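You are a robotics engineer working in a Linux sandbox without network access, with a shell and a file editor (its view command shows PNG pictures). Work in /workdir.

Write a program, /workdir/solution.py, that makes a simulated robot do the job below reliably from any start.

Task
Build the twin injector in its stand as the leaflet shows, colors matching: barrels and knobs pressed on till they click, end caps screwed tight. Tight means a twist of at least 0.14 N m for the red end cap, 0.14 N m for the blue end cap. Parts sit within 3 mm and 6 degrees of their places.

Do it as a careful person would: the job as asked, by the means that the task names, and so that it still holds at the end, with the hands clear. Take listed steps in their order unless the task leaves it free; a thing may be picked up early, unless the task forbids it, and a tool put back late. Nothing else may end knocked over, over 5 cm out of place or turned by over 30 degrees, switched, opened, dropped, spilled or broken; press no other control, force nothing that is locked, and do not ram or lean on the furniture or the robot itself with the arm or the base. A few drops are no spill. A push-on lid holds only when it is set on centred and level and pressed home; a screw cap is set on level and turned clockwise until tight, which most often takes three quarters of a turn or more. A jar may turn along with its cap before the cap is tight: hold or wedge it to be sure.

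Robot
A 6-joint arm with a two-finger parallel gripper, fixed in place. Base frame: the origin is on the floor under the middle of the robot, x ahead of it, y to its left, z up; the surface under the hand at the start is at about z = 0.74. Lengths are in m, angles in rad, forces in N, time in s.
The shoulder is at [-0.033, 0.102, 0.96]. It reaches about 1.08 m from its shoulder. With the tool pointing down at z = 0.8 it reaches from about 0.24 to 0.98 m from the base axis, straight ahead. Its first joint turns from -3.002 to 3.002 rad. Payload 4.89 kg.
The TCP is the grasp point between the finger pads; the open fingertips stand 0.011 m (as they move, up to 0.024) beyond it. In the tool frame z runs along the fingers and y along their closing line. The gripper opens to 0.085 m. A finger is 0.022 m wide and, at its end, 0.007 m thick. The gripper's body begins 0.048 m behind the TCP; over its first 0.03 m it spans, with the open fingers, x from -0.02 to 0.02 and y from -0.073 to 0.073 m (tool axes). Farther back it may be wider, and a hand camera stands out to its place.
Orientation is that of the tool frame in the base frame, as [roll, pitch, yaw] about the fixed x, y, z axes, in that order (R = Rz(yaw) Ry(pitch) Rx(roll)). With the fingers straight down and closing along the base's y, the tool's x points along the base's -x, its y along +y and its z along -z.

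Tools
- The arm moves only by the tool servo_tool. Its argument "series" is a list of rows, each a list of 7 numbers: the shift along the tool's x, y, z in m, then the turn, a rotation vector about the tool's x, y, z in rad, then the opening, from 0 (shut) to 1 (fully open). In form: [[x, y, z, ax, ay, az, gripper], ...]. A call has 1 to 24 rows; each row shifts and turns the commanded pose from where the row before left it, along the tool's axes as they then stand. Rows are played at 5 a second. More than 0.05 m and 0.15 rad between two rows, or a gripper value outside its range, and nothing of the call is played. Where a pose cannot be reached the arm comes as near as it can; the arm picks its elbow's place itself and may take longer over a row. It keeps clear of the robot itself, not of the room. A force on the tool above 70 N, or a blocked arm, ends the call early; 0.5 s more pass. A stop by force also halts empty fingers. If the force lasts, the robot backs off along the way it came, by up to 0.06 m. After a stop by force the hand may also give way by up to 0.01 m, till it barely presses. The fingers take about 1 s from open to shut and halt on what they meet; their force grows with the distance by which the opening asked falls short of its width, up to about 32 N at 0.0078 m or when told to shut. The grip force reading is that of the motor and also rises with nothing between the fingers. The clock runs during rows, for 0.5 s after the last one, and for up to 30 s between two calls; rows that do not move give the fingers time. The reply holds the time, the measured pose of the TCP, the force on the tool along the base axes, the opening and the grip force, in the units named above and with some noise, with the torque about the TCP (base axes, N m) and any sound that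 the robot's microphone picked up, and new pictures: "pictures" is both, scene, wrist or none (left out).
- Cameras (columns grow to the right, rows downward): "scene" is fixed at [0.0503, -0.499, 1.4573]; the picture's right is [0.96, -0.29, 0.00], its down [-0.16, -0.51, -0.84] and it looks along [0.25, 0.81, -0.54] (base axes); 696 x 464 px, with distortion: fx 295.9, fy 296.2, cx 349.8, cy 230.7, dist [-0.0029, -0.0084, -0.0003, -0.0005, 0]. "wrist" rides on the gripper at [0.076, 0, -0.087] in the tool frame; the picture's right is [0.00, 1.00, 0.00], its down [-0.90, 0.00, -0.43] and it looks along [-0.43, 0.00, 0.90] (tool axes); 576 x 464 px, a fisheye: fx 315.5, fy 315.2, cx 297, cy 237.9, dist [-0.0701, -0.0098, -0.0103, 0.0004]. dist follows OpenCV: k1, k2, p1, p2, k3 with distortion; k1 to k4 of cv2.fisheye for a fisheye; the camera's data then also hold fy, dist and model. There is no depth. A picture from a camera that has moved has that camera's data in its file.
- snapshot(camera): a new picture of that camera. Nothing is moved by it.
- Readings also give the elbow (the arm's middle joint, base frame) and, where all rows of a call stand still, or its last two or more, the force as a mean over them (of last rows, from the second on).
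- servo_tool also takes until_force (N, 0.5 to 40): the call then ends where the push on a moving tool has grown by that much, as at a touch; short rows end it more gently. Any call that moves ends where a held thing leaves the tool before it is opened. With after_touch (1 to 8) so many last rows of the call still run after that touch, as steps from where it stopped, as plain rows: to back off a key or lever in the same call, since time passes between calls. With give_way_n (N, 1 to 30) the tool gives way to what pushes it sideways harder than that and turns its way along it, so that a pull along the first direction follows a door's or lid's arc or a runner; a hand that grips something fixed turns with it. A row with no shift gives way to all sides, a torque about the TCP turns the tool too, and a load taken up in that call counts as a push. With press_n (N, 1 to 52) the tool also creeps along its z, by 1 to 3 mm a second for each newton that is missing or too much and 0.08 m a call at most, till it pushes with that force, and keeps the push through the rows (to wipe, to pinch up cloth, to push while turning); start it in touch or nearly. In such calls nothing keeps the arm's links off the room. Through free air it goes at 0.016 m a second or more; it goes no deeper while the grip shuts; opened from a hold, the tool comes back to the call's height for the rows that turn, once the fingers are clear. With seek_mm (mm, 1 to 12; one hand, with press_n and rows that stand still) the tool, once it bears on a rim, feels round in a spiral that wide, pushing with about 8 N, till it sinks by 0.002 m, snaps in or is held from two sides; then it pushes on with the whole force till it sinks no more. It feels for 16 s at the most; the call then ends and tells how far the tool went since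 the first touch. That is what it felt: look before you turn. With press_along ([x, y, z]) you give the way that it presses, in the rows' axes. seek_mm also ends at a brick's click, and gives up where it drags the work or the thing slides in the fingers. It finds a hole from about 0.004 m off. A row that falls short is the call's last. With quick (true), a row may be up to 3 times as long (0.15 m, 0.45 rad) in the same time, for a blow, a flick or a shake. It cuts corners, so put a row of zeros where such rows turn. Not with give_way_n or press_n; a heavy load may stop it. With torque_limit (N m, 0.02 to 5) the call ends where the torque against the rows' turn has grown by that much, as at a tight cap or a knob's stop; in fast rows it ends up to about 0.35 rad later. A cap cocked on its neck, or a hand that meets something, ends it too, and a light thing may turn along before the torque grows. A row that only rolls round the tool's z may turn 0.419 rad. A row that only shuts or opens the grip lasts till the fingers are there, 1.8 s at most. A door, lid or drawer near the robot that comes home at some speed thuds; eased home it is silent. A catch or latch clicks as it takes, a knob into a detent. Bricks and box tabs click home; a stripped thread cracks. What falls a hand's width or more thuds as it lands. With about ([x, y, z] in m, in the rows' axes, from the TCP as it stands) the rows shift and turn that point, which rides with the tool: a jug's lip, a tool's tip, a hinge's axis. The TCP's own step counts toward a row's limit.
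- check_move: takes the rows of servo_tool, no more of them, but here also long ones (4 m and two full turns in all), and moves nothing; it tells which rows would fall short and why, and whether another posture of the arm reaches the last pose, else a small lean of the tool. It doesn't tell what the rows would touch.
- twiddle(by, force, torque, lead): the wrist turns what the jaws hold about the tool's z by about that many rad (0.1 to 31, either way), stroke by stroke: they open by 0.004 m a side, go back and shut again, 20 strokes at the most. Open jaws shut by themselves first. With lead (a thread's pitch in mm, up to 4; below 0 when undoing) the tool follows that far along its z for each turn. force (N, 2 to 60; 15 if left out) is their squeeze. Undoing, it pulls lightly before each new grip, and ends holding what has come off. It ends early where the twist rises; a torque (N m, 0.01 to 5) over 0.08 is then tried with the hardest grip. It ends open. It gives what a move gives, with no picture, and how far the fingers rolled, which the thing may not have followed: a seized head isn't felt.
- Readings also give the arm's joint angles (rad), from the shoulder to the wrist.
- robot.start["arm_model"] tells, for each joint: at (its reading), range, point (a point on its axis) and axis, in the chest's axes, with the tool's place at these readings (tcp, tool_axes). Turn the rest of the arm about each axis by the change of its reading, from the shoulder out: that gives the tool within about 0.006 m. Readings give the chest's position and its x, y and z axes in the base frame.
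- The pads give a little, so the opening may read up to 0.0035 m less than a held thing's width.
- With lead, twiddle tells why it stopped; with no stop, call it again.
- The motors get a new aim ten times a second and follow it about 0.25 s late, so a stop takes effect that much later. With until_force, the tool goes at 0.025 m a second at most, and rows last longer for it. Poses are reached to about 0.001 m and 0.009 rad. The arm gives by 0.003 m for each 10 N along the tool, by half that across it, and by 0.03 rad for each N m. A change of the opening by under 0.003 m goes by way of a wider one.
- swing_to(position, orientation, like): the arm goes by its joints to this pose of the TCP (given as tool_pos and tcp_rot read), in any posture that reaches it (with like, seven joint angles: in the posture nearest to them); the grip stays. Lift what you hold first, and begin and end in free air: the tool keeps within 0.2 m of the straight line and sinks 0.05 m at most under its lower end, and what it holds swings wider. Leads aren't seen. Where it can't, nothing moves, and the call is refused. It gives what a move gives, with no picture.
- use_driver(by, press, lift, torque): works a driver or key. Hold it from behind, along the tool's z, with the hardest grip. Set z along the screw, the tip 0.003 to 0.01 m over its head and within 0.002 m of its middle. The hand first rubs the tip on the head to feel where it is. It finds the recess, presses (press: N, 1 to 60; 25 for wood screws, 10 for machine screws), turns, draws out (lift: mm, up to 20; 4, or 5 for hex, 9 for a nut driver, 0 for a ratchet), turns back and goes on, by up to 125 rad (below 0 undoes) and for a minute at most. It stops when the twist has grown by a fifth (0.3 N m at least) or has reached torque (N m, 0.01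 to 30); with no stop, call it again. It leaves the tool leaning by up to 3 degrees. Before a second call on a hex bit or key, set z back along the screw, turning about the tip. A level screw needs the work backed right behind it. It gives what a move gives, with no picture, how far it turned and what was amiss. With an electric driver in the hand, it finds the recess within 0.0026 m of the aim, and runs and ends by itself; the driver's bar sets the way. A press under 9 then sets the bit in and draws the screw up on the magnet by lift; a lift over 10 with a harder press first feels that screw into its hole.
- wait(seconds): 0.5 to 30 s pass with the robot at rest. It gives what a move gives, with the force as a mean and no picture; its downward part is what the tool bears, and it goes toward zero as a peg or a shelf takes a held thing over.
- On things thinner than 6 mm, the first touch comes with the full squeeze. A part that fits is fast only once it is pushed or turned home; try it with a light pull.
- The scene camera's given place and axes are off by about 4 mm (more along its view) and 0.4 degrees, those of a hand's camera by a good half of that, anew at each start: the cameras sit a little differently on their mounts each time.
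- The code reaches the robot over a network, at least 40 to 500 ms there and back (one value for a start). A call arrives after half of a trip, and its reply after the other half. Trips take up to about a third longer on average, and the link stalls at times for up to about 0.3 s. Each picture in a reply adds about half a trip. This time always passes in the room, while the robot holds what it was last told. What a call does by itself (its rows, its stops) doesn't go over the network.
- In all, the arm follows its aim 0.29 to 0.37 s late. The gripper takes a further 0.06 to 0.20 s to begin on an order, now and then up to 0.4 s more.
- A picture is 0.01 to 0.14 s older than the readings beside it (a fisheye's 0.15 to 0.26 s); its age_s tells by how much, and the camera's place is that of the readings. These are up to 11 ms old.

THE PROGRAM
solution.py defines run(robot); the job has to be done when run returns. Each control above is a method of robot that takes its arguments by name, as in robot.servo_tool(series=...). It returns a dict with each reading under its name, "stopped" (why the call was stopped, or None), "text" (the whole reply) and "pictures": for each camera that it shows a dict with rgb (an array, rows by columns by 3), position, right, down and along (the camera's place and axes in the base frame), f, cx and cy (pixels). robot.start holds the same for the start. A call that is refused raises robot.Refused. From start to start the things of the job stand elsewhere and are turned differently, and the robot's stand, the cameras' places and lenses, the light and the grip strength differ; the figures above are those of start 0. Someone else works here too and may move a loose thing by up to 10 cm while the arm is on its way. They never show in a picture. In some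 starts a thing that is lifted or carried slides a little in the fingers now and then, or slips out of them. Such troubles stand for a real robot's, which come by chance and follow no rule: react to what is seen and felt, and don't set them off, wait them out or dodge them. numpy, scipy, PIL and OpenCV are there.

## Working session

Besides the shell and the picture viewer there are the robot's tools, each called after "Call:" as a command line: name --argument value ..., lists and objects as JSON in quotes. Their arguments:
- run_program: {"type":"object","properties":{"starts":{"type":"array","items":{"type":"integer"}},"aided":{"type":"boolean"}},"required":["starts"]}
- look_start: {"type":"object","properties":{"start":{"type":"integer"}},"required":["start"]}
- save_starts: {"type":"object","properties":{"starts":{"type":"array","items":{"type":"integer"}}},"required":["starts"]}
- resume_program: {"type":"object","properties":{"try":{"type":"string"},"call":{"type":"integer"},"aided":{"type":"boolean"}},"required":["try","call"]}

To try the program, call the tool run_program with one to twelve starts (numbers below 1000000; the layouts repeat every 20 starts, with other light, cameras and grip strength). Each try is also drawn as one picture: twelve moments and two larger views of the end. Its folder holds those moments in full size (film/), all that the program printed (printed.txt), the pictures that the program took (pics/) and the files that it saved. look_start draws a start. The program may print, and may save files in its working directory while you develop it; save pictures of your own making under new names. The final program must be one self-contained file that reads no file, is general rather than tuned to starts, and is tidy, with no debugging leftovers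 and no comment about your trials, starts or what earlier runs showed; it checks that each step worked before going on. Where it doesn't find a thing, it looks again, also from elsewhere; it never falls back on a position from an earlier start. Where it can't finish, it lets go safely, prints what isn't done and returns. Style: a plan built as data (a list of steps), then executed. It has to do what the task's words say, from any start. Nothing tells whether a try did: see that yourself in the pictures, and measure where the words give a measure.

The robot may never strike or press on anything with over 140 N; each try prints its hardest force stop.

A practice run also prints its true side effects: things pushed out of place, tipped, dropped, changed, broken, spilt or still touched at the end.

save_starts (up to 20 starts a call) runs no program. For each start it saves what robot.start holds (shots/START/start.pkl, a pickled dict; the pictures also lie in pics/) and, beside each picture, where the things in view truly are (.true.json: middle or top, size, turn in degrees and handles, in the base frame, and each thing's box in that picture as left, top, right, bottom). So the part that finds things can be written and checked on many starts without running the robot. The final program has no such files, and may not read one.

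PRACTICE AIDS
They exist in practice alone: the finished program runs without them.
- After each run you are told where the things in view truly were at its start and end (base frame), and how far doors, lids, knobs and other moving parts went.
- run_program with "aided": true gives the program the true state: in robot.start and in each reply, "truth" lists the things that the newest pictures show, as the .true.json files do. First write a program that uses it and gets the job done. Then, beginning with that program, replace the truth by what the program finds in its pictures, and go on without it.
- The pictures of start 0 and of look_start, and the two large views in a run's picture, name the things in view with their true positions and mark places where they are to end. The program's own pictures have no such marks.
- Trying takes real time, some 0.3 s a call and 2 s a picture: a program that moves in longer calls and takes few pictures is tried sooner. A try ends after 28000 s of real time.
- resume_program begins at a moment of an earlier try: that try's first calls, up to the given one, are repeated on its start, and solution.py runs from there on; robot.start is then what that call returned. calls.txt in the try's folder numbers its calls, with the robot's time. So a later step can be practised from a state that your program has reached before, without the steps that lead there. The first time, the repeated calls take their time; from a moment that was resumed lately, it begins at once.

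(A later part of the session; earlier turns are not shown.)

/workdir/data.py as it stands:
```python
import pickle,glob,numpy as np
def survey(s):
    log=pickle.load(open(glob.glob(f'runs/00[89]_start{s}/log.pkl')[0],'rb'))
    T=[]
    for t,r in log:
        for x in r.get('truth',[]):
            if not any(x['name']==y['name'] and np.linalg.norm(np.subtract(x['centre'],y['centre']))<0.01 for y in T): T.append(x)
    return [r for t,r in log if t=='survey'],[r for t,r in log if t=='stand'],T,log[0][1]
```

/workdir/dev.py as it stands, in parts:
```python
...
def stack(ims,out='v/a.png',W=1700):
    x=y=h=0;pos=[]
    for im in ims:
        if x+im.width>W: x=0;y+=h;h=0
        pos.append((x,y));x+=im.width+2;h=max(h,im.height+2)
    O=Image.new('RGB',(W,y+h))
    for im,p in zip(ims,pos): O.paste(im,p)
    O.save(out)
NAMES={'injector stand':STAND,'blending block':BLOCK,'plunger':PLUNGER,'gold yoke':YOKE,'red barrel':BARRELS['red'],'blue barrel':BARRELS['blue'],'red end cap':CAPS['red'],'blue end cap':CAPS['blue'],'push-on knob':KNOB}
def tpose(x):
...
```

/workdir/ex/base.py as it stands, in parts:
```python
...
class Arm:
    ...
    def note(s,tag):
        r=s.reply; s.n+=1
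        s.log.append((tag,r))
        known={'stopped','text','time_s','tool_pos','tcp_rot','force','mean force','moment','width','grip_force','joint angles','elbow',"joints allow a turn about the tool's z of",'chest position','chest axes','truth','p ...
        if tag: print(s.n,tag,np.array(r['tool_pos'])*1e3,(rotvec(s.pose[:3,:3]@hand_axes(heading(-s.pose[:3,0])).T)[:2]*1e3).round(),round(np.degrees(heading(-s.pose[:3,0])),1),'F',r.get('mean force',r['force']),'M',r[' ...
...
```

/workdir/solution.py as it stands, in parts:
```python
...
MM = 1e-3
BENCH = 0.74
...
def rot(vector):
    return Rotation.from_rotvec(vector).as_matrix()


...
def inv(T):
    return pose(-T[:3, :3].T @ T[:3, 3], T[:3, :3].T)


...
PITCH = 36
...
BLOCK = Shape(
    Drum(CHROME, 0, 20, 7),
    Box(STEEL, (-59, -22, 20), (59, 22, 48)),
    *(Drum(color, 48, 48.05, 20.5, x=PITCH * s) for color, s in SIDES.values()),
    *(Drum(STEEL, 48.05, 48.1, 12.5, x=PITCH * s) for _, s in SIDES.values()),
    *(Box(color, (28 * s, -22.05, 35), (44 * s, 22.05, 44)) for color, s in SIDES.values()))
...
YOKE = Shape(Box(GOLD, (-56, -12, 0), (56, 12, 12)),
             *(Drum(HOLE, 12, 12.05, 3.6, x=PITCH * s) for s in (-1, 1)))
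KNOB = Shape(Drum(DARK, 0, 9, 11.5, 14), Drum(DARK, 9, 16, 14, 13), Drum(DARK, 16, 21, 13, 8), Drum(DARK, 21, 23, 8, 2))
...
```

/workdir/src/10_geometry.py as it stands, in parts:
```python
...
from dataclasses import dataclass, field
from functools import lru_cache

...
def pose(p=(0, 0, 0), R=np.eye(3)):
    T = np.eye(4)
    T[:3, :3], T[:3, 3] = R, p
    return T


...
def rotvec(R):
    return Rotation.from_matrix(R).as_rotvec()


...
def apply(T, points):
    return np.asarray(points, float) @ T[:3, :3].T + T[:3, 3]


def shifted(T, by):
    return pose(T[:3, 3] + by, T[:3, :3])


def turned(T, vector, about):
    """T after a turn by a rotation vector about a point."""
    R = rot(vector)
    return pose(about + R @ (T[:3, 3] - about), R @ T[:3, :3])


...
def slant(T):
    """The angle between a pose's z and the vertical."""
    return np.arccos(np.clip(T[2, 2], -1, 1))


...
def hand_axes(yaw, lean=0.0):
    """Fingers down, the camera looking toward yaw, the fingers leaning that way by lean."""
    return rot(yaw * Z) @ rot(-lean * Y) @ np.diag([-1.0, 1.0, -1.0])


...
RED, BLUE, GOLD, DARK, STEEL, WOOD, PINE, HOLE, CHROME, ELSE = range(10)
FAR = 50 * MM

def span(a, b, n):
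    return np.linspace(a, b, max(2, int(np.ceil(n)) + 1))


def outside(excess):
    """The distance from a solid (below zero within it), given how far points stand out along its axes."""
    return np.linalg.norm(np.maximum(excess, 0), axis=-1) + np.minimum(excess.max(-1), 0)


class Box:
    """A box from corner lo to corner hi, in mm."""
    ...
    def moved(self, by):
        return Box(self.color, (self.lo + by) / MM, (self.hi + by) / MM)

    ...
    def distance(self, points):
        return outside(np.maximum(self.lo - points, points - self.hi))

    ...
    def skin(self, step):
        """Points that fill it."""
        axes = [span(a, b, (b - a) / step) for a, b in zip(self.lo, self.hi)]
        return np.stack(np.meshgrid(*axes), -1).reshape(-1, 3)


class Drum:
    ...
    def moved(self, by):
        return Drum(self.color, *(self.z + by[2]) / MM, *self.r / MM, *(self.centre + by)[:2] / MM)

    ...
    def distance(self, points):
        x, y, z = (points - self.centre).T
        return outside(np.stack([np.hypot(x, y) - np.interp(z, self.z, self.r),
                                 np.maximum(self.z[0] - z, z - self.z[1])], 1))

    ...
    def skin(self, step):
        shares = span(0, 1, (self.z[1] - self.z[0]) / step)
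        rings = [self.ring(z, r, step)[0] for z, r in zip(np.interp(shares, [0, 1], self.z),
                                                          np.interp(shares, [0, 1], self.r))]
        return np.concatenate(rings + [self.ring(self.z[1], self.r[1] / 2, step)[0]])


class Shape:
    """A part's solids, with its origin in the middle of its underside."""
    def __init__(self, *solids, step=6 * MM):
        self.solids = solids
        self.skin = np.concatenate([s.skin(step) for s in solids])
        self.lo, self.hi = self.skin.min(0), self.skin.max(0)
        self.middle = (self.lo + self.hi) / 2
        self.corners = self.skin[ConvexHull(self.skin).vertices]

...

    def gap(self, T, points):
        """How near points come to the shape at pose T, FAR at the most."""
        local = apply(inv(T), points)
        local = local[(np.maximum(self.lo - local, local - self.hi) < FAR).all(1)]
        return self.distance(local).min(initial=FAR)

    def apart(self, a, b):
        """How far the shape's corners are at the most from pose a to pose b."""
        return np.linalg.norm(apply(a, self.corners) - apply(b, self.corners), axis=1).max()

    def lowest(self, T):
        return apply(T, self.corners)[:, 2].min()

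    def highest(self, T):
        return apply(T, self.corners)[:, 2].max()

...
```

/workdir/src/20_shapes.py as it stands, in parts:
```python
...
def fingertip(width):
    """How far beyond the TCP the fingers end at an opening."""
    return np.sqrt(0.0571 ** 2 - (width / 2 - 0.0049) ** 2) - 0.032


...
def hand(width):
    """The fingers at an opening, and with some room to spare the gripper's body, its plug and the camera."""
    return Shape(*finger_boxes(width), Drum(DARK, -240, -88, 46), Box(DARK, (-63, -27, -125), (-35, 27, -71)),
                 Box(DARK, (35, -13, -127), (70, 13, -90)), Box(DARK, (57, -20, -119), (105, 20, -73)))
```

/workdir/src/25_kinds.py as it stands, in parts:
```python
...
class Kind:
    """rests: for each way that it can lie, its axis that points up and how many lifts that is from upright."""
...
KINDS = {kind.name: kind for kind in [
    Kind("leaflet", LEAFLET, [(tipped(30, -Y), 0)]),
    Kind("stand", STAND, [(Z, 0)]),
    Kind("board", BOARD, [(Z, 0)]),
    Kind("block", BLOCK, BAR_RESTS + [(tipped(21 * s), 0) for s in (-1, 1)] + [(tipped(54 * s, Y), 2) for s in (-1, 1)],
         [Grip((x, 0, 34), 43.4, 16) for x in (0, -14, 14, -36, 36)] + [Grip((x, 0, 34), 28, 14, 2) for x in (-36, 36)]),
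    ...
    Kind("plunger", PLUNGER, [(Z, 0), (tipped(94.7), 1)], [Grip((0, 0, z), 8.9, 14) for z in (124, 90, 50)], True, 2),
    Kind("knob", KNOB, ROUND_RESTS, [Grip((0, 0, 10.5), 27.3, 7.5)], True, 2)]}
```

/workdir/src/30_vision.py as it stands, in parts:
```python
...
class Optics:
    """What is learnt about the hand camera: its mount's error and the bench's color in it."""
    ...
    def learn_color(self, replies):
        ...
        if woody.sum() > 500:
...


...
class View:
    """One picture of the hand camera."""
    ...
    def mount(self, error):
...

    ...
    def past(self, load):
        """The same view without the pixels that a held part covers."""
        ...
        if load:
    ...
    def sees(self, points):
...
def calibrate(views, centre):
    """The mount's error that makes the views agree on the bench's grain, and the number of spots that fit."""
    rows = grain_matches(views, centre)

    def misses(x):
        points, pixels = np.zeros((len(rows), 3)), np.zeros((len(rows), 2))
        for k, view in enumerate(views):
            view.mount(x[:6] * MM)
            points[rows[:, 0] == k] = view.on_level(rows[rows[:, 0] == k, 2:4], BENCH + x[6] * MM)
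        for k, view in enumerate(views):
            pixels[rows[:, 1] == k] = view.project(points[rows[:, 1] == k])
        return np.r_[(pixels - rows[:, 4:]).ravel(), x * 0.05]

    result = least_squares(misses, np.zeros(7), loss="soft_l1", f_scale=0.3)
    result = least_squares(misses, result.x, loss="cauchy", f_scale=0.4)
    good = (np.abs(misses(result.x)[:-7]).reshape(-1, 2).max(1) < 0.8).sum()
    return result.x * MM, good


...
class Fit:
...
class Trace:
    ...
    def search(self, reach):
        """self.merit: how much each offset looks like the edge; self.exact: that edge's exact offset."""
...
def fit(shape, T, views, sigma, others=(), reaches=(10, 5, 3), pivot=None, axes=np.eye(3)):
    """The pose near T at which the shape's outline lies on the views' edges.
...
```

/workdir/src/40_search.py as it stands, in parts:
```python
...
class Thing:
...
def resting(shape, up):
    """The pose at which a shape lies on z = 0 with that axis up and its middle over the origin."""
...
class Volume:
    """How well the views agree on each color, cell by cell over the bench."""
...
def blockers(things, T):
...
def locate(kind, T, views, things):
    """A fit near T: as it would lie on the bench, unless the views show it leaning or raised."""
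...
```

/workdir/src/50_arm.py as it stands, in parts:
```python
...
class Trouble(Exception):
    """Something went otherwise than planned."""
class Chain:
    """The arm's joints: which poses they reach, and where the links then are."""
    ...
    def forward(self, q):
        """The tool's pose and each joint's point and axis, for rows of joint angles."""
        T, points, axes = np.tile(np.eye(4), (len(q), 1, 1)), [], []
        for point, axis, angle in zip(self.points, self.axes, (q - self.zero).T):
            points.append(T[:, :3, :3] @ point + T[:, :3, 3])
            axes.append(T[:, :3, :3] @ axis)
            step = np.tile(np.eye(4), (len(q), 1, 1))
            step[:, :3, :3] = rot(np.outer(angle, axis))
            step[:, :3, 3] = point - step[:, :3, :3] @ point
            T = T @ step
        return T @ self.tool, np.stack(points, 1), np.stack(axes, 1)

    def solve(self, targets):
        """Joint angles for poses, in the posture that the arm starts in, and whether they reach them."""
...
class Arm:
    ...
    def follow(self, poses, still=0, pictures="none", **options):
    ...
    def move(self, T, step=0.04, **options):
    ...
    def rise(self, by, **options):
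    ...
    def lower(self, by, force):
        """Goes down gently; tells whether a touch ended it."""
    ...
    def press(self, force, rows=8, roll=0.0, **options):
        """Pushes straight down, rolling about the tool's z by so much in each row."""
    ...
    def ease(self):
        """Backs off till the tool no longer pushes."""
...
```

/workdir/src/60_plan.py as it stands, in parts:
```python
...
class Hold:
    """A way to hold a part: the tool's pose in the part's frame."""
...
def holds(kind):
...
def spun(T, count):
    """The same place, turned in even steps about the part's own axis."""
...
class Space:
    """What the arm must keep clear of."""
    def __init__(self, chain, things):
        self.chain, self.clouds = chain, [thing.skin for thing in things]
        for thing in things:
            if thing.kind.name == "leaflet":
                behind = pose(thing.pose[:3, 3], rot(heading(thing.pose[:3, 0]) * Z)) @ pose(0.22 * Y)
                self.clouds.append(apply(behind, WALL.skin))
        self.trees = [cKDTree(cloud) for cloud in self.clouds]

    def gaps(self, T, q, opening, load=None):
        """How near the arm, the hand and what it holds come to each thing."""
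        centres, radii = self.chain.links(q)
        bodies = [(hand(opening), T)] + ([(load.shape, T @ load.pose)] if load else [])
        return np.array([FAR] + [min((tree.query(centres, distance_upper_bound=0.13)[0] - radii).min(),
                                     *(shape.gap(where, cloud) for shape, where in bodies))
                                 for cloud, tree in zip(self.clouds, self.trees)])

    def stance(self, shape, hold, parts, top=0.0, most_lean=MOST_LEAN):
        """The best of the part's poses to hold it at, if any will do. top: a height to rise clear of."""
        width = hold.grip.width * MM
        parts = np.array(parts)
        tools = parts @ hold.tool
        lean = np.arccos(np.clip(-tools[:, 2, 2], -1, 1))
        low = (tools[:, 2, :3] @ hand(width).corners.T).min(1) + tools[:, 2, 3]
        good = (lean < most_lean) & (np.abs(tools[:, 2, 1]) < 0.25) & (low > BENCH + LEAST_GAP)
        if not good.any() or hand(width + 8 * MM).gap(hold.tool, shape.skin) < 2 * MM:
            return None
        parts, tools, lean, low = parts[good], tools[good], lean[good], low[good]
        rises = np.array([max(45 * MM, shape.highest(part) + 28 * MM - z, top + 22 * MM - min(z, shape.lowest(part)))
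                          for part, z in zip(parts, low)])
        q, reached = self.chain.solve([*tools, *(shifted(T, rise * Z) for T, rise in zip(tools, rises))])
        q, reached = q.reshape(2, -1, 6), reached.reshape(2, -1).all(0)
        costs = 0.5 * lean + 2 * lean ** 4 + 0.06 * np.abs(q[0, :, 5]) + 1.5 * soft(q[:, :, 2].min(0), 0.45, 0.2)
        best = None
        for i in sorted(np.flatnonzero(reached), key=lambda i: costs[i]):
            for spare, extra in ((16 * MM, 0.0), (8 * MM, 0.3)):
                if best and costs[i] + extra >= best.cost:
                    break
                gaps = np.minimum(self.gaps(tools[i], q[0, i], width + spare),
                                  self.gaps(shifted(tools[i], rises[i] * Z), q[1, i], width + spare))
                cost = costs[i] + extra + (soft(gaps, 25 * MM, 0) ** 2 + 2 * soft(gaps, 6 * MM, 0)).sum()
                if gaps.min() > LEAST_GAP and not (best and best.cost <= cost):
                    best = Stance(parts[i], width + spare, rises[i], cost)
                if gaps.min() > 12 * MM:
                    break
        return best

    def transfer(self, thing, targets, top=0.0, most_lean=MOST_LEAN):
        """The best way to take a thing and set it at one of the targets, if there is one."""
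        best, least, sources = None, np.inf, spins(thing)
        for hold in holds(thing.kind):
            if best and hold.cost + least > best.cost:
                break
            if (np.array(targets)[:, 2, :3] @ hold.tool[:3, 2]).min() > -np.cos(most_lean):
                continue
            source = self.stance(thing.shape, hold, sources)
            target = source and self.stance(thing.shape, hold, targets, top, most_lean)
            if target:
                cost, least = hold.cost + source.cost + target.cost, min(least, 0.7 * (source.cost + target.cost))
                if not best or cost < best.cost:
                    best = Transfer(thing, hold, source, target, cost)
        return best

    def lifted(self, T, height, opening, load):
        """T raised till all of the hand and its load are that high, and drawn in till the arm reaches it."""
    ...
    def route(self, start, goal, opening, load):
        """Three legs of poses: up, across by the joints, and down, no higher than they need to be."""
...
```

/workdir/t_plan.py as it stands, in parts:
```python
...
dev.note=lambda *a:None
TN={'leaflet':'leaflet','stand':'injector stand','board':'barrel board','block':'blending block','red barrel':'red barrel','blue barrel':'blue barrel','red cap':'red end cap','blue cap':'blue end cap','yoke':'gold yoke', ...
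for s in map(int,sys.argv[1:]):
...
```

```bash
cd /workdir && sed -i 's/Kind("knob", KNOB, ROUND_RESTS,/Kind("knob", KNOB, ROUND_RESTS[:2],/' src/25_kinds.py && cat > src/70_scene.py <<'E'


# ---------------------------------------------------------------- knowing the bench

SURVEY = ([(0.48, 1.06, -0.15, bearing) for bearing in (-45, -15, 15, 45, 70)]
          + [(0.68, 1.08, 0.2, bearing) for bearing in (58, 32, 6, -20, -45)])
ROUND_ABOUT = [(-1.2, 0.15, 0.34), (0.0, -0.45, 0.30), (1.2, 0.15, 0.34)]
SEEN = 0.3


class Scene:
    """The things on the bench, the part in the hand (load, with its pose in the tool frame) and the looks at them."""

    def __init__(self, robot):
        self.arm, self.chain, self.optics = Arm(robot), Chain(robot.start), Optics()
        self.things, self.load, self.room = [], None, np.zeros((0, 3))
        self.wanted = [kind for kind in KINDS.values() for _ in range(kind.count)]

    def named(self, name):
        return [thing for thing in self.things if thing.kind.name == name]

    def besides(self, thing):
        return [other for other in self.things if other is not thing]

    def space(self, without=None):
        return Space(self.chain, self.besides(without))

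    def lose(self, thing):
        self.things = self.besides(thing)
        self.wanted.append(thing.kind)

    def travel(self, T, opening=None, **options):
        """Takes the hand to T by a clear way; the fingers take the opening once they are up."""
        opening = self.arm.opening if opening is None else opening
        width = self.load.width if self.load else max(opening, self.arm.opening)
        up, across, down = self.space().route(self.arm.aim, T, round(width, 3), self.load)
        self.arm.follow(up)
        self.arm.opening = opening
        self.arm.follow(across + [across[-1]] + down, **options)

    def look(self, T=None, opening=None):
        """A view from T, or from where the hand is."""
        if T is None:
            self.arm.follow([], still=2, pictures="wrist")
        else:
            self.travel(T, opening, still=2, pictures="wrist")
        return View(self.arm.reply, self.optics)

    def tour(self, poses):
        """Readings with a picture from those of the poses that the hand can get to, or from above them."""
        replies = []
        for T in poses:
            space, width = self.space(), round(self.load.width if self.load else OPEN, 3)
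            options = [space.lifted(T, BENCH + height, width, self.load) for height in (0.19, 0.24, 0.29, 0.34)]
            clear = [T for T, q in zip(options, self.chain.solve(options)[0])
                     if space.gaps(T, q, width, self.load).min() > 25 * MM]
            if clear:
                self.travel(clear[0], None if self.load else OPEN, still=2, pictures="wrist")
                replies.append(self.arm.reply)
        return replies

    def over_bench(self):
        base = self.chain.points[0] * [1, 1, 0]
        poses = [pose(base + rot(np.radians(bearing) * Z) @ [radius, 0, z], hand_axes(np.radians(bearing), lean))
                 for radius, z, lean, bearing in SURVEY]
        return self.tour(poses)

    def round_about(self, point):
        view, poses = View(self.arm.robot.start, self.optics), []
        camera = inv(view.tool) @ view.given
        for yaw, lean, distance in ROUND_ABOUT:
            R = hand_axes(self.chain.bearing(point) + yaw, lean)
            poses.append(pose(point - R @ apply(camera, distance * Z), R))
        return self.tour(poses)

    def views(self, replies):
        return [View(reply, self.optics).past(self.load) for reply in replies]

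    def survey(self):
        """Looks over the whole bench, measures the camera's mount, and finds the things."""
        replies = self.over_bench()
        self.optics.learn_color(replies)
        views = self.views(replies)
        volume = Volume(views, (0.55, 0.05), 0.85)
        self.discover(volume, views, ("leaflet", "stand"))
        inland = ndimage.distance_transform_edt(volume.bench) * CELL > 0.09
        self.room = volume.grid[::5, ::5][(inland & ndimage.binary_erosion(volume.bare, iterations=12))[::5, ::5]]
        if not self.named("stand"):
            raise Trouble("the stand is not in sight")
        middle = self.named("stand")[0].middle
        views += self.views(self.round_about(middle))
        self.optics.mount = calibrate(views, middle)[:6]
        for view in views:
            view.mount(self.optics.mount)
        self.check(self.things, views)
        self.discover(volume, views)

    def check(self, things, views):
        """Corrects the places of those things that the views show well, and gives up those that are gone."""
        for thing in things:
            if any(view.sees(thing.skin).mean() > 0.7 and np.linalg.norm(view.eye - thing.middle) < 0.6 for view in views):
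                result = locate(thing.kind, thing.pose, views, self.besides(thing))
                note("check", thing.kind.name, result, thing.pose)
                if result.support > SEEN:
                    thing.pose = result.pose
                elif result.count > 30:
                    self.lose(thing)

    def discover(self, volume, views, names=tuple(KINDS)):
        for name in names:
            kinds = [kind for kind in self.wanted if kind.name == name]
            for thing in search(kinds[0], len(kinds), volume, views, self.things) if kinds else []:
                self.things.append(thing)
                self.wanted.remove(thing.kind)
                note("found", name, thing.pose)

    def seek(self, near=None):
        """Looks for what is missing: round a place first, if one is given, then over the whole bench."""
        missing = len(self.wanted)
        if near is not None:
            views = self.views(self.round_about(near))
            self.check([t for t in self.things if np.linalg.norm(t.middle - near) < 0.25], views)
            self.discover(Volume(views, near, 0.3), views)
        if near is None or len(self.wanted) >= missing:
            views = self.views(self.over_bench())
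            self.check(self.things, views)
            self.discover(Volume(views, (0.55, 0.05), 0.85), views)

    def free_spots(self, thing, count=3):
        """Places on the bench with room all round, near the thing and easy to reach."""
        obstacles = cKDTree(np.concatenate([other.skin[:, :2] for other in self.besides(thing)]))
        room = obstacles.query(self.room[:, :2])[0]
        costs = (np.linalg.norm(self.room - thing.middle, axis=1) + 3 * np.abs(self.chain.radius(self.room) - 0.6)
                 + 12 * np.maximum(0.15 - room, 0))
        costs[room < 0.085] = np.inf
        spots = []
        while len(spots) < count and np.isfinite(costs).any():
            spots.append(self.room[costs.argmin()].astype(float))
            costs[np.linalg.norm(self.room - spots[-1], axis=1) < 0.12] = np.inf
        return spots
E
cat > src/80_job.py <<'E'


# ---------------------------------------------------------------- the job

@dataclass(frozen=True)
class Step:
    """A part and its place in mm: x along the stand, and the heights of its underside when seated and at the entry.

    lean: how far the tool may lean as it sets the part in (degrees). finish: what makes the part fast.
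    """
    part: str
    x: float
    seat: float
    entry: float
    lean: float
    finish: str = ""

    def __str__(self):
        return self.part + (f" on the {'red' if self.x < 0 else 'blue'} side" if self.part in ("plunger", "knob") else "")


PLAN = [
    Step("block", 0, 20, 36, 50),
    Step("red barrel", -PITCH, 54, 68, 16, "click"),
    Step("blue barrel", PITCH, 54, 68, 16, "click"),
    Step("plunger", -PITCH, 74, 173, 24),
    Step("plunger", PITCH, 74, 173, 24),
    Step("red cap", -PITCH, 161, 229, 1, "screw"),
    Step("blue cap", PITCH, 161, 229, 1, "screw"),
    Step("yoke", 0, 209, 229, 31),
    Step("knob", -PITCH, 221, 229, 31, "click"),
    Step("knob", PITCH, 221, 229, 31, "click")]

THREAD = 4.5 * MM
TIGHT = 0.14
ROLL_RANGE = 2.75
IN_HAND = np.array([3 * MM, 0.3 * MM, 3 * MM, 0.002, 0.04, 0.002])
ON_ITS_FEET = np.array([4 * MM, 4 * MM, 0.05 * MM, 0.0005, 0.0005, 0.05])


@dataclass
class Load:
    """The held part, with its pose in the tool frame."""
    kind: Kind
    hold: Hold
    pose: np.ndarray

    @property
    def shape(self):
        return self.kind.shape

    @property
    def width(self):
        return self.hold.grip.width * MM

    @property
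    def pinch(self):
        return np.array(self.hold.grip.point) * MM


class Job(Scene):

    # ------------------------------------------------------------ what stands where

    def stand(self):
        """The stand, with all that is built on it so far."""
        if not self.named("stand"):
            self.seek()
        if not self.named("stand"):
            raise Trouble("the stand is not in sight")
        return self.named("stand")[0]

    def seat(self, step):
        return self.stand().pose @ pose(np.array([step.x, 0, step.seat]) * MM)

    def measure_stand(self, view):
        stand = self.stand()
        result = fit(stand.shape, stand.pose, [view], ON_ITS_FEET, blockers(self.besides(stand), stand.pose))
        note("stand", result, stand.pose)
        if result.support < SEEN:
            self.lose(stand)
            self.seek(stand.middle)
        else:
            stand.pose = result.pose
        return result.support >= SEEN and stand.shape.apart(stand.pose, result.pose) < 3 * MM

    # ------------------------------------------------------------ choosing what to do with a part

    def into_stand(self, thing, step):
        turns = 36 if thing.kind.round else 2 if thing.shape is YOKE else 1
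        top = self.stand().pose[2, 3] + step.entry * MM
        return self.space(thing).transfer(thing, spun(self.seat(step), turns), top, np.radians(step.lean))

    def onto_bench(self, thing):
        """A way to set a thing down where there is room, nearer to upright if it can be."""
        rests = thing.kind.rests
        now = max(rests, key=lambda rest: rest[0] @ thing.pose[2, :3])[1]
        space, spots = self.space(thing), self.free_spots(thing)
        for lifts in sorted({max(now - 1, 0), now}):
            places = [pose(spot, rot(yaw * Z)) @ resting(thing.shape, up) for spot in spots
                      for up, rank in rests if rank == lifts and steady(thing.shape, up)
                      for yaw in np.radians(np.arange(0, 360, 20))]
            transfer = places and space.transfer(thing, places)
            if transfer:
                return transfer
        return None

    def choose(self, step):
        """The next move for a step, and whether it takes the part into the stand."""
        if not self.named(step.part):
            self.seek()
        for final in (True, False):
            transfers = [self.into_stand(t, step) if final else self.onto_bench(t) for t in self.named(step.part)]
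            if any(transfers):
                return min(filter(None, transfers), key=lambda transfer: transfer.cost), final
        raise Trouble(f"the {step.part} is not in {'reach' if self.named(step.part) else 'sight'}")

    # ------------------------------------------------------------ taking a part

    def still_there(self, transfer, view):
        """Checks the thing and its neighbours in a view; tells whether the transfer still holds."""
        thing, before, count = transfer.thing, transfer.thing.pose, len(self.things)
        self.check([t for t in self.besides(thing) if t.shape.gap(t.pose, thing.skin) < FAR or
                    np.linalg.norm(t.middle - thing.middle) < 0.17], [view])
        result = fit(thing.shape, before, [view], ON_BENCH, blockers(self.besides(thing), before))
        note("target", thing.kind.name, result, before)
        if result.support < SEEN:
            self.lose(thing)
        if len(self.things) < count:
            self.seek(thing.middle)
            return False
        thing.pose = result.pose
        transfer.source.part = result.pose @ inv(before) @ transfer.source.part
        return thing.shape.apart(before, result.pose) < 5 * MM or thing.kind.round and np.linalg.norm(
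            apply(before, thing.shape.middle) - thing.middle) < 4 * MM

    def take(self, transfer):
        """Picks the thing up; tells whether it was where the transfer has it."""
        arm, thing, hold, source = self.arm, transfer.thing, transfer.hold, transfer.source
        over = shifted(source.part @ hold.tool, source.rise * Z)
        high = self.space().lifted(over, BENCH + 0.185, OPEN, None)
        for T in ([high] if high[2, 3] > over[2, 3] + 0.04 else []) + [over]:
            if not self.still_there(transfer, self.look(T, source.opening)):
                return False
        grasp = source.part @ hold.tool
        arm.move(shifted(grasp, source.rise * Z))
        if arm.lower(source.rise - 2 * MM, 6):
            raise Trouble(f"the fingers met something on their way to the {thing.kind.name}")
        arm.centre(grasp, apply(inv(hold.tool), np.array(hold.grip.point) * MM))
        arm.grip(0)
        if abs(arm.reply["width"] - hold.grip.width * MM) > 4 * MM:
            arm.grip(source.opening)
            raise Trouble(f"the fingers did not close on the {thing.kind.name}")
        self.things = self.besides(thing)
        self.load = Load(thing.kind, hold, inv(hold.tool))
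        slip = apply(inv(arm.pose) @ source.part, self.load.pinch) - apply(self.load.pose, self.load.pinch)
        self.load.pose = turned(shifted(self.load.pose, slip * [1, 0, 1]),
                                rotvec(arm.pose[:3, :3].T @ grasp[:3, :3]) * Y, apply(self.load.pose, self.load.pinch))
        arm.rise(source.rise, step=0.015, still=2, pictures="wrist")
        self.check_load(View(arm.reply, self.optics))
        return True

    def holding(self):
        return abs(self.arm.reply["width"] - self.load.width) < 4 * MM

    def check_load(self, view):
        """Follows a part that has slid or turned in the fingers."""
        load, tool = self.load, view.tool
        if not self.holding():
            raise Trouble(f"the {load.kind.name} is no longer in the fingers")

        def fit_from(drop, pitch):
            T = tool @ load.pose
            T = shifted(turned(T, pitch * tool[:3, 1], apply(T, load.pinch)), -drop * Z)
            return fit(load.shape, T, [view], IN_HAND, reaches=(8, 4, 3), pivot=load.pinch, axes=tool[:3, :3])

        result = fit_from(0, 0)
        if result.support < 0.5:
            others = [fit_from(drop * MM, pitch) for drop in (-5, 0, 5, 10, 16) for pitch in (-0.3, -0.15, 0, 0.15, 0.3)]
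            best = max(others, key=lambda other: other.support)
            result = best if best.support > result.support + 0.1 else result
        seen = inv(tool) @ result.pose
        note("load", load.kind.name, Fit(seen, result.support, result.count), load.pose)
        if result.support > SEEN and load.shape.apart(seen, load.pose) > 1.8 * MM:
            load.pose = seen

    # ------------------------------------------------------------ letting go of it

    def release(self, stance):
        self.arm.ease()
        self.arm.grip(stance.opening)
        self.load = None
        self.arm.rise(stance.rise, step=0.02, still=2, pictures="wrist")
        return View(self.arm.reply, self.optics)

    def set_down(self, stance):
        """Sets the held part on the bench."""
        load = self.load
        self.check_load(self.look(shifted(stance.part @ inv(load.pose), stance.rise * Z)))
        self.arm.move(shifted(stance.part @ inv(load.pose), 20 * MM * Z), step=0.02, still=2)
        self.arm.lower(30 * MM, 3)
        self.arm.follow([], still=2)
        self.things.append(Thing(load.kind, self.arm.pose @ load.pose))
        self.check(self.things[-1:], [self.release(stance)])

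    def put_back(self):
        """Gets rid of the held part where there is room."""
        load = self.load
        thing = Thing(load.kind, self.arm.pose @ load.pose)
        hold = Hold(load.hold.grip, inv(load.pose), 0.0)
        space, spots = self.space(), self.free_spots(thing)
        for up, _ in sorted(load.kind.rests, key=lambda rest: (not steady(load.shape, rest[0]), rest[1])):
            places = [T for spot in spots for T in (pose(spot, rot(yaw * Z)) @ resting(load.shape, up)
                                                    for yaw in np.radians(np.arange(0, 360, 20)))]
            stance = places and space.stance(load.shape, hold, places)
            if stance:
                return self.set_down(stance)
        raise Trouble(f"there is no room to set the {load.kind.name} down")

    # ------------------------------------------------------------ building it in

    def short_of(self, seat):
        """How far the held part still stands above a seat."""
        return (self.arm.pose @ self.load.pose)[2, 3] - seat[2, 3]

    def sink(self, seat, slack):
        """Lowers the held part till it is within slack of its seat or goes no farther."""
        for _ in range(6):
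            before = self.short_of(seat)
            if before > slack + 3 * MM:
                self.arm.lower(before - slack, 4)
            self.arm.press(5)
            if before - self.short_of(seat) < 0.7 * MM or self.short_of(seat) < 0.7 * MM:
                break
            self.arm.ease()
        note("sink", self.short_of(seat) * 1e3)
        return self.short_of(seat) < slack + 2 * MM

    def insert(self, step, transfer):
        """Brings the held part to its place and sets it in; returns the stance at which it is held there."""
        arm, load, stance = self.arm, self.load, transfer.target
        spin = inv(self.seat(step)) @ stance.part
        slack = {"screw": THREAD, "click": 4 * MM}.get(step.finish, 0.0)
        entry = (step.entry - step.seat + 3) * MM
        for aside in [(0, 0), (0, 0), (1.5, 0), (-1.5, 0), (0, 1.5), (0, -1.5)]:
            for _ in range(3):
                view = self.look(shifted(self.seat(step) @ spin @ inv(load.pose), (entry + 22 * MM) * Z))
                self.check_load(view)
                if self.measure_stand(view.past(load)):
                    break
            seat = self.seat(step) @ spin
            stance = self.space().stance(load.shape, Hold(load.hold.grip, inv(load.pose), 0.0), [seat],
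                                         seat[2, 3] + entry, np.radians(step.lean + 20))
            if not stance:
                raise Trouble(f"the {step.part} cannot be set in as it is held")
            goal = shifted(seat @ inv(load.pose), np.r_[aside, 0] * MM)
            arm.centre(shifted(goal, entry * Z), load.pose[:3, 3])
            arm.sounds.clear()
            if self.sink(seat, slack):
                return stance
            arm.move(shifted(arm.aim, (entry + 22 * MM - self.short_of(seat)) * Z), step=0.01)
        raise Trouble(f"the {step.part} does not go in")

    def click(self, step):
        """Presses the held part on, harder and harder, till it clicks."""
        for force in (10, 15, 19, 22, 26, 31, 37):
            if self.arm.sounds:
                return
            self.arm.press(force)
        if not self.arm.sounds:
            raise Trouble(f"the {step.part} did not click")

    def screw(self, step, stance):
        """Turns the cap down stroke by stroke, then twists it tight while a push keeps the barrel from turning."""
        arm, grip = self.arm, KINDS[step.part].grips[0]
        centre = self.seat(step)[:3, 3] + (grip.point[2] - grip.depth + 1.5) * MM * Z + fingertip(grip.width * MM) * Z
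        opening = grip.width * MM + 9 * MM
        rolls = np.arange(-ROLL_RANGE, ROLL_RANGE + 0.01, 0.25)
        poses = [pose(centre, hand_axes(self.chain.bearing(centre) - roll)) for roll in rolls]
        q, reached = self.chain.solve(poses)
        space = self.space()
        free, count = ndimage.label([ok and space.gaps(T, angles, opening).min() > 2 * MM
                                     for T, angles, ok in zip(poses, q, reached)])
        arc = np.flatnonzero(free == np.bincount(free, free > 0).argmax())
        if not count or len(arc) < 6:
            raise Trouble(f"there is no room to turn the {step.part}")
        first, last = q[arc[[0, -1]], 5]

        def room():
            return last - arm.reply["joint angles"][-1]

        def regrip():
            arm.ease()
            arm.grip(opening)
            back = room() - (last - first)
            strokes = int(abs(back) / 0.4) + 1
            arm.follow([arm.aim @ pose(R=rot(back * i / strokes * Z)) for i in range(1, strokes + 1)])
            arm.centre(poses[arc[0]])
            arm.grip(0)

        if np.linalg.norm((arm.pose[:3, 3] - centre)[:2]) > 1.3 * MM or slant(arm.pose) < np.pi - 0.025:
            regrip()
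        turn = 0.0
        while turn < 45:
            if not 0.9 < room() < last - first + 0.1:
                regrip()
            before = room()
            rows = int(min(before, 4.8) / 0.2)
            stopped = arm.press(4, rows, 0.2, torque_limit=0.10)
            turn += before - room()
            note("turn", turn, stopped)
            if stopped:
                if room() < 0.9:
                    regrip()
                for force in (13, 16, 20):
                    arm.press(force)
                    twists = []
                    for _ in range(4):
                        arm.press(force, 4, 0.05)
                        twists.append(arm.reply["moment"][2])
                    note("twists", force, twists)
                    if np.mean(twists[1:]) > TIGHT + 0.04:
                        return
                    if np.mean(twists[1:]) < 0.1:
                        break
                    if room() < 0.9:
                        regrip()
        raise Trouble(f"the {step.part} does not get tight")

    def build_in(self, step, transfer):
        stance, kind = self.insert(step, transfer), self.load.kind
        if step.finish == "click":
            self.click(step)
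        elif step.finish == "screw":
            self.screw(step, stance)
            stance.opening = min(stance.opening, self.load.width + 9 * MM)
        view, stand = self.release(stance), self.stand()
        place = np.array([step.x, 0, step.seat]) * MM
        whole = Shape(*stand.shape.solids, *(solid.moved(place) for solid in kind.shape.solids))
        result = fit(kind.shape, self.seat(step), [view], np.array([1, 1, 1, 2, 2, 5]) * MM,
                     [(stand.shape, stand.pose)], reaches=(5, 3))
        note("built", step.part, result, self.seat(step))
        stand.kind = Kind("stand", whole, stand.kind.rests)
        self.measure_stand(view)

    def recover(self):
        """Frees the hand and lifts it clear."""
        arm = self.arm
        arm.follow([], still=3)
        if self.load and not self.holding():
            kind, where, self.load = self.load.kind, apply(arm.pose @ self.load.pose, self.load.shape.middle), None
            self.wanted.append(kind)
            self.rise_clear()
            self.seek(np.r_[where[:2], BENCH])
        else:
            where = arm.pose[:3, 3]
            self.rise_clear()
            if self.load:
                self.put_back()
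            else:
                views = self.views(self.round_about(np.r_[where[:2], BENCH]))
                self.check([t for t in self.things if np.linalg.norm((t.middle - where)[:2]) < 0.25], views)
                self.discover(Volume(views, where, 0.3), views)

    def rise_clear(self):
        """Goes straight up till the hand and its load are above what is near."""
        width = round(self.arm.reply["width"], 3)
        near = [t.shape.highest(t.pose) for t in self.things if np.linalg.norm((t.middle - self.arm.pose[:3, 3])[:2]) < 0.12]
        top = self.space().lifted(self.arm.aim, max(near + [BENCH + 0.05]) + 0.025, width, self.load)
        self.arm.move(top, step=0.015)

    def do(self, step):
        """Carries out a step, trying again where something goes wrong; tells whether it is done."""
        for _ in range(10):
            try:
                transfer, final = self.choose(step)
                note("transfer", step.part, final, transfer)
                if not self.take(transfer):
                    continue
                if final:
                    self.build_in(step, transfer)
                    return True
                self.set_down(transfer.target)
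            except Trouble as trouble:
                print(f"{step}: {trouble}")
                self.recover()
        return False


def steady(shape, up):
    """The block is not left balanced on its nozzle."""
    return shape is not BLOCK or (up[2] < 1 and abs(up[1]) in (0, 1))


def run(robot):
    job, left = Job(robot), list(PLAN)
    try:
        job.survey()
        while left and job.do(left[0]):
            left.pop(0)
    except (Trouble, robot.Refused) as trouble:
        print(f"Giving up: {trouble}")
    job.rise_clear()
    print("Not done: " + ", ".join(map(str, left)) if left else "The injector is built.")
E
sed -i 's/    return result.x \* MM, good/    return result.x * MM/; /good = (np.abs(misses/d; s/ agree on the bench.s grain, and the number of spots that fit\./ agree on the grain of the bench./' src/30_vision.py
cat > t_off.py <<'E'
from dev import *
import dev
dev.note=lambda *a:None
class R:
    def __init__(s,st): s.start=st
def mk(s):
    A,B,T,S=survey(s); j=Job(R(S)); K,bare,bench,grid=pickle.load(open(f'lay/{s}.pkl','rb'))
    for n,P in K:
        if n=='knob': P=pose([*apply(P,KNOB.middle)[:2],BENCH])
        j.things.append(Thing(KINDS[n],P))
    inland = ndimage.distance_transform_edt(bench) * CELL > 0.09
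    j.room = grid[::5, ::5][(inland & ndimage.binary_erosion(bare, iterations=12))[::5, ::5]]
    j.wanted=[]
    return j
if __name__=='__main__':
  for s in map(int,sys.argv[1:]):
    j=mk(s); out=[]; t0=time.time(); cur=j.arm.aim
    for step in PLAN:
        for it in range(4):
            t1=time.time()
            try: tr,final=j.choose(step)
            except Trouble as e: out.append(f'{step.part}:FAIL'); final=None; break
            src,dst=tr.source.part@tr.hold.tool,tr.target.part@tr.hold.tool
            sp=j.space(tr.thing); load=Load(tr.thing.kind,tr.hold,inv(tr.hold.tool)); w=load.width
            g=[sp.gaps(T,j.chain.solve([T])[0][0],st.opening).min()*1e3 for T,st in ((src,tr.source),(dst,tr.target))]
            try:
                j.space().route(cur,shifted(src,tr.source.rise*Z),tr.source.opening,None)
                legs=sp.route(shifted(src,tr.source.rise*Z),shifted(dst,tr.target.rise*Z),round(w,3),load); rt=''
            except Trouble: rt='NOROUTE'
            cur=shifted(dst,tr.target.rise*Z)
            ls,ld=180-np.degrees(slant(src)),180-np.degrees(slant(dst))
            if ls>3 or ld>3 or not final or g[0]<12 or rt or time.time()-t1>8 or tr.hold.cost>0: out.append(f"{step.part}{'' if final else '>B'}[l{ls:.0f}/{ld:.0f} g{g[0]:.0f}/{g[1]:.0f} h{tr.hold.cost:.1f} c{tr.cost:.1f} {time.time()-t1:.0f}s{rt}]")
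            if final: break
            tr.thing.pose=tr.target.part
        if final is None: break
        j.things=j.besides(tr.thing); st=j.stand(); place=np.array([step.x,0,step.seat])*MM
        st.kind=Kind('stand',Shape(*st.shape.solids,*(x.moved(place) for x in tr.thing.shape.solids)),st.kind.rests)
    print(s,f'{time.time()-t0:.0f}s',' '.join(out),flush=True)
E
export OMP_NUM_THREADS=1 OPENBLAS_NUM_THREADS=1; timeout 500 python3 t_off.py 11 4
```

```text
11 34s knob[l0/0 g34/11 h0.0 c0.4 8s] knob[l0/0 g6/11 h0.0 c0.9 7s]
4 69s block>B[l37/52 g16/50 h2.2 c5.0 15s] block[l45/45 g17/5 h1.7 c5.5 17s] knob[l0/0 g50/11 h0.0 c0.4 10s] knob[l22/22 g50/11 h1.4 c2.2 9s]
```

```bash
cd /workdir && export OMP_NUM_THREADS=1 OPENBLAS_NUM_THREADS=1; (timeout 560 python3 t_off.py 0 1 2 3 5 6 7 8 9 > /tmp/a.txt 2>&1 &  timeout 560 python3 t_off.py 10 12 13 14 15 16 17 18 19 >/tmp/b.txt 2>&1; wait); cat /tmp/a.txt /tmp/b.txt | sed 's/ knob\[l0\/0 g[0-9][0-9]\/11 h0.0 c0.[0-9] [0-9]*s\]//g'
```

```text
0 68s block[l21/0 g9/29 h0.4 c1.1 8s] blue cap>B[l8/8 g11/50 h0.4 c0.9 31s]
1 0s block:FAIL
2 116s plunger[l7/7 g50/10 h0.3 c0.8 4s] blue cap>B[l22/22 g50/46 h1.2 c2.0 4s] blue cap>B[l7/7 g50/50 h0.3 c0.5 1s] blue cap>B[l7/7 g50/50 h0.3 c0.5 1s] blue cap>B[l7/7 g50/50 h0.3 c0.5 1s] knob[l15/15 g5/13 h1.3 c2.8 42s]
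3 36s block[l21/0 g28/29 h0.0 c0.4 2s]
5 148s red cap[l0/0 g6/12 h0.7 c1.5 19s] knob[l8/7 g25/10 h0.3 c1.5 58s] knob[l15/15 g16/11 h1.1 c1.9 53s]
6 32s 
7 42s block[l2/0 g8/29 h0.4 c1.1 7s] red barrel>B[l53/37 g50/50 h1.0 c3.6 10s]
8 26s 
9 35s red cap[l0/0 g8/8 h0.0 c1.0 12s]
10 34s blue cap>B[l7/7 g34/50 h0.3 c0.5 2s]
12 38s block[l21/0 g26/29 h0.0 c0.3 2s] plunger[l7/7 g50/10 h0.3 c0.8 4s] yoke[l2/0 g28/19 h0.5 c0.6 3s] knob[l8/7 g50/10 h0.3 c0.8 7s] knob[l8/7 g50/10 h0.3 c1.0 3s]
13 31s block[l0/0 g15/15 h0.4 c0.9 4s]
14 30s block[l6/15 g15/26 h0.8 c1.1 2s]
15 45s blue barrel>B[l38/52 g33/50 h1.3 c3.9 12s] red cap>B[l7/7 g50/50 h0.3 c1.0 3s] blue cap>B[l7/7 g50/50 h0.3 c0.5 2s]
16 34s block[l21/0 g23/29 h0.0 c0.3 3s]
17 137s red cap>B[l15/15 g15/50 h0.8 c1.3 61s] blue cap>B[l8/8 g18/50 h0.4 c0.7 27s] knob[l8/8 g26/10 h0.4 c0.9 12s]
18 28s 
19 30s 
```

```bash
cd /workdir && export OMP_NUM_THREADS=1 OPENBLAS_NUM_THREADS=1; python3 -m cProfile -s tottime t_off.py 17 2>&1 | head -22 | cut -c1-150; cat > t1.py <<'E'
from t_off import *
for s in (2,6,12,4,5,15,10):
    j=mk(s)
    for step in PLAN[5:7]:
        P=j.seat(step); zs=np.arange(.9,1.2,.005)
        q,ok=j.chain.solve([pose([*P[:2,3],z],hand_axes(j.chain.bearing(P[:3,3]))) for z in zs])
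        print(s,round(j.chain.radius(P[:3,3]),3),zs[ok].max() if ok.any() else None,end=' | ')
    print([(t.kind.name,round(j.chain.radius(t.middle),2)) for t in j.things if j.chain.radius(t.middle)>.88 and t.kind.grips])
j=mk(1); t=j.named('block')[0]; sp=j.space(t)
for h in holds(t.kind)[:40]:
    T=t.pose@h.tool; q,ok=j.chain.solve([T]); T2=j.seat(PLAN[0])@h.tool; q2,ok2=j.chain.solve([T2])
    print(h.grip.point,round(h.cost,2),round(180-np.degrees(slant(T))),ok,ok2,round(q[0,5],2),round(q2[0,5],2),round(sp.gaps(T,q[0],.06).min()*1e3),round((hand(.0434).lowest(T)-BENCH)*1e3),round(sp.gaps(T2,q2[0],.06).min()*1e3))
    if h.cost>.45: break
print(t.pose)
E
python3 t1.py
```

```text
17 149s red cap>B[l15/15 g15/50 h0.8 c1.3 66s] blue cap>B[l8/8 g18/50 h0.4 c0.7 27s] knob[l0/0 g46/11 h0.0 c0.3 17s] knob[l8/8 g26/10 h0.4 c0.9 11s]
         21958644 function calls (21940374 primitive calls) in 151.031 seconds

   Ordered by: internal time

   ncalls  tottime  percall  cumtime  percall filename:lineno(function)
  2648526   49.478    0.000   49.478    0.000 {method 'reduce' of 'numpy.ufunc' objects}
  1150366   18.313    0.000   92.490    0.000 10_geometry.py:119(distance)
  1192709   17.274    0.000   76.814    0.000 10_geometry.py:97(outside)
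  1217632   12.324    0.000   29.812    0.000 _linalg.py:2623(norm)
    37037    6.403    0.000  124.065    0.003 10_geometry.py:212(gap)
     4849    6.224    0.001  141.790    0.029 60_plan.py:73(gaps)
    41715    5.443    0.000    5.499    0.000 10_geometry.py:38(apply)
    42343    2.707    0.000    7.795    0.000 10_geometry.py:168(distance)
     6991    2.659    0.000    6.164    0.001 50_arm.py:33(forward)
    37037    1.885    0.000  105.462    0.003 10_geometry.py:209(distance)
    59199    1.627    0.000    1.795    0.000 shape_base.py:380(stack)
    63160    1.518    0.000    1.518    0.000 10_geometry.py:26(rot)
  1198958    1.504    0.000   29.877    0.000 {method 'max' of 'numpy.ndarray' objects}
     4849    1.347    0.000    8.062    0.002 50_arm.py:64(links)
    37049    1.234    0.000    2.277    0.000 10_geometry.py:34(inv)
    29162    1.115    0.000    1.954    0.000 function_base.py:26(linspace)
2 0.681 1.1950000000000003 | 2 0.721 1.1950000000000003 | [('blue cap', np.float64(1.0)), ('plunger', np.float64(0.89)), ('knob', np.float64(0.94))]
6 0.83 1.0900000000000003 | 6 0.787 1.1650000000000003 | []
12 0.718 1.1950000000000003 | 12 0.789 1.1650000000000003 | [('plunger', np.float64(0.9)), ('knob', np.float64(0.94)), ('knob', np.float64(0.93))]
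4 0.617 1.1950000000000003 | 4 0.641 1.1950000000000003 | [('knob', np.float64(0.99))]
5 0.522 1.1950000000000003 | 5 0.468 1.1950000000000003 | [('knob', np.float64(0.94))]
15 0.599 1.1950000000000003 | 15 0.527 1.1950000000000003 | [('red cap', np.float64(0.94)), ('blue cap', np.float64(0.93))]
10 0.628 1.1950000000000003 | 10 0.56 1.1950000000000003 | [('blue cap', np.float64(0.93)), ('yoke', np.float64(0.91))]
(0, 0, 34) 0.0 22 [ True] [False] 2.63 3.09 13 7 29
(0, 0, 34) 0.0 22 [ True] [ True] -0.51 -0.05 13 7 29
(-14, 0, 34) 0.2 22 [ True] [False] 2.66 3.09 1 11 15
(-14, 0, 34) 0.2 22 [ True] [ True] -0.48 -0.05 1 11 15
(0, 0, 34) 0.33 17 [ True] [False] 2.65 3.1 15 8 28
(0, 0, 34) 0.33 27 [False] [ True] -0.52 -0.05 12 6 28
(0, 0, 34) 0.4 22 [ True] [False] 2.62 3.09 15 14 29
(0, 0, 34) 0.4 22 [ True] [ True] -0.52 -0.05 15 14 29
(14, 0, 34) 0.4 22 [False] [False] 2.61 3.09 27 3 15
(14, 0, 34) 0.4 22 [False] [ True] -0.54 -0.05 27 3 15
(0, 0, 34) 0.43 27 [False] [False] 2.62 3.09 12 6 28
(0, 0, 34) 0.43 17 [ True] [ True] -0.49 -0.05 15 8 28
(-14, 0, 34) 0.53 17 [ True] [False] 2.67 3.1 1 12 15
[[-0.72  0.69 -0.02  0.3 ]
 [-0.64 -0.67 -0.37  0.3 ]
 [-0.27 -0.25  0.93  0.74]
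 [ 0.    0.    0.    1.  ]]
```

```bash
cd /workdir && python3 - <<'E'
g=open('src/10_geometry.py').read()
g=g.replace('''def outside(excess):
    """The distance from a solid (below zero within it), given how far points stand out along its axes."""
    return np.linalg.norm(np.maximum(excess, 0), axis=-1) + np.minimum(excess.max(-1), 0)
''','''def outside(*excess):
    """The distance from a solid (below zero within it), given how far points stand out along each of its axes."""
    return np.sqrt(sum(np.maximum(e, 0) ** 2 for e in excess)) + np.minimum(reduce(np.maximum, excess), 0)
''')
g=g.replace("return outside(np.maximum(self.lo - points, points - self.hi))","return outside(*(np.maximum(lo - p, p - hi) for p, lo, hi in zip(points.T, self.lo, self.hi)))")
g=g.replace('''        return outside(np.stack([np.hypot(x, y) - np.interp(z, self.z, self.r),
                                 np.maximum(self.z[0] - z, z - self.z[1])], 1))''','''        return outside(np.hypot(x, y) - np.interp(z, self.z, self.r), np.maximum(self.z[0] - z, z - self.z[1]))''')
g=g.replace("from functools import lru_cache","from functools import lru_cache, reduce")
a=g.index("    def gap(self, T, points):"); b=g.index("    def apart(")
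g=g[:a]+'''    def gap(self, T, points):
        """How near points come to the shape at pose T, FAR at the most."""
        local, least = apply(inv(T), points), FAR
        local = local[Box.distance(self, local) < FAR]
        if not len(local):
            return FAR
        bounds = outside(*np.maximum(self.los - local.max(0), local.min(0) - self.his).T)
        for i in np.argsort(bounds):
            if bounds[i] < max(least, 0):
                least = min(least, self.solids[i].distance(local).min())
        return least

'''+g[b:]
g=g.replace('''        self.skin = np.concatenate([s.skin(step) for s in solids])
        self.lo, self.hi = self.skin.min(0), self.skin.max(0)
        self.middle = (self.lo + self.hi) / 2
''','''        skins = [s.skin(step) for s in solids]
        self.skin = np.concatenate(skins)
        self.los, self.his = np.array([s.min(0) for s in skins]), np.array([s.max(0) for s in skins])
        self.bounds = Box(ELSE, self.los.min(0) / MM, self.his.max(0) / MM)
        self.middle = (self.bounds.lo + self.bounds.hi) / 2
''').replace("local[Box.distance(self, local) < FAR]","local[self.bounds.distance(local) < FAR]").replace("FAR = 50 * MM","FAR = 35 * MM")
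g=g.replace('''        """Points that fill it."""
        axes = [span(a, b, (b - a) / step) for a, b in zip(self.lo, self.hi)]
        return np.stack(np.meshgrid(*axes), -1).reshape(-1, 3)''','''        """Points all over it."""
        axes = [span(a, b, (b - a) / step) for a, b in zip(self.lo, self.hi)]
        points = np.stack(np.meshgrid(*axes), -1).reshape(-1, 3)
        return points[self.distance(points) > -1e-6]''')
open('src/10_geometry.py','w').write(g)
p=open('src/60_plan.py').read()
p=p.replace("(lean < most_lean) & (np.abs(tools[:, 2, 1]) < 0.25) & (low","(lean < most_lean) & (low")
p=p.replace('''        return np.array([FAR] + [min((tree.query(centres, distance_upper_bound=0.13)[0] - radii).min(),
                                     *(shape.gap(where, cloud) for shape, where in bodies))
                                 for cloud, tree in zip(self.clouds, self.trees)])
''','''        gaps = [FAR]
        for tree in self.trees:
            gaps.append(min(FAR, (tree.query(centres, distance_upper_bound=0.07 + FAR)[0] - radii).min()))
            for shape, where in bodies:
                corners = apply(where, shape.corners)
                if outside(*np.maximum(tree.mins - corners.max(0), corners.min(0) - tree.maxes)) < FAR:
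                    gaps[-1] = min(gaps[-1], shape.gap(where, tree.data))
        return np.array(gaps)
''')
p=p.replace("self.chain, self.clouds = chain, [thing.skin for thing in things]","clouds = [thing.skin for thing in things]").replace("self.clouds.append","clouds.append").replace("self.trees = [cKDTree(cloud) for cloud in self.clouds]","self.chain, self.trees = chain, [cKDTree(cloud) for cloud in clouds]")
open('src/60_plan.py','w').write(p)
j=open('src/80_job.py').read()
j=j.replace('161, 229, 1, "screw"','161, 229, 16, "screw"')
open('src/80_job.py','w').write(j)
E
cat > t1.py <<'E'
from t_off import *
j=mk(2); t=j.named('blue cap')[0]; print(t.middle,len(j.room)); 
for s in j.free_spots(t,6): print(s,j.chain.radius(s))
K,bare,bench,grid=pickle.load(open(f'lay/2.pkl','rb'))
im=np.stack([bare*120+bench*100]*3,-1).astype(np.uint8)
for p in j.room: im[int(round((p[1]-grid[0,0,1])/CELL)),int(round((p[0]-grid[0,0,0])/CELL))]=(255,0,0)
Image.fromarray(im[::-1]).resize((850,850),0).save('v/a.png')
E
rm -f v/*.png; export OMP_NUM_THREADS=1 OPENBLAS_NUM_THREADS=1; python3 t1.py;  python3 -m cProfile -s tottime t_off.py 17 1 2 2>&1 | head -18 | cut -c1-250
```

```text
[ 1.04 -0.19  0.75] 825
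[ 0.9  -0.26  0.74] 0.8792554904765764
[0.34 0.52 0.74] 0.590446885599245
[0.22 0.58 0.74] 0.6015297854694469
[ 1.02 -0.26  0.74] 0.9945180847855299
[0.44 0.6  0.74] 0.7100631305295221
[0.24 0.44 0.74] 0.4752530468248815
17 36s red cap[l15/15 g15/9 h0.8 c1.7 15s] blue cap[l8/8 g18/8 h0.4 c1.1 6s] knob[l8/8 g26/10 h0.4 c0.9 3s]
1 10s block[l22/0 g13/29 h0.0 c0.5 1s]
2 51s plunger[l7/7 g35/10 h0.3 c0.8 2s] blue cap>B[l22/22 g35/35 h1.2 c2.0 5s] blue cap[l7/7 g35/8 h0.3 c0.9 3s] knob[l0/0 g35/11 h0.0 c0.4 17s] knob[l15/15 g5/13 h1.3 c2.8 16s]
         15689180 function calls (15670896 primitive calls) in 97.814 seconds

   Ordered by: internal time

   ncalls  tottime  percall  cumtime  percall filename:lineno(function)
    11995   10.420    0.001   68.570    0.006 60_plan.py:73(gaps)
    20245    8.503    0.000   19.170    0.001 50_arm.py:33(forward)
   124835    6.834    0.000    6.942    0.000 10_geometry.py:38(apply)
   634706    5.791    0.000    5.791    0.000 {method 'reduce' of 'numpy.ufunc' objects}
   385268    5.399    0.000    5.399    0.000 10_geometry.py:120(<genexpr>)
   765663    5.136    0.000    5.136    0.000 10_geometry.py:99(<genexpr>)
   144375    3.693    0.000    3.693    0.000 10_geometry.py:26(rot)
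    11995    3.420    0.000   19.649    0.002 50_arm.py:64(links)
   192191    2.945    0.000   11.245    0.000 10_geometry.py:97(outside)
    68392    2.652    0.000    4.675    0.000 function_base.py:26(linspace)
```

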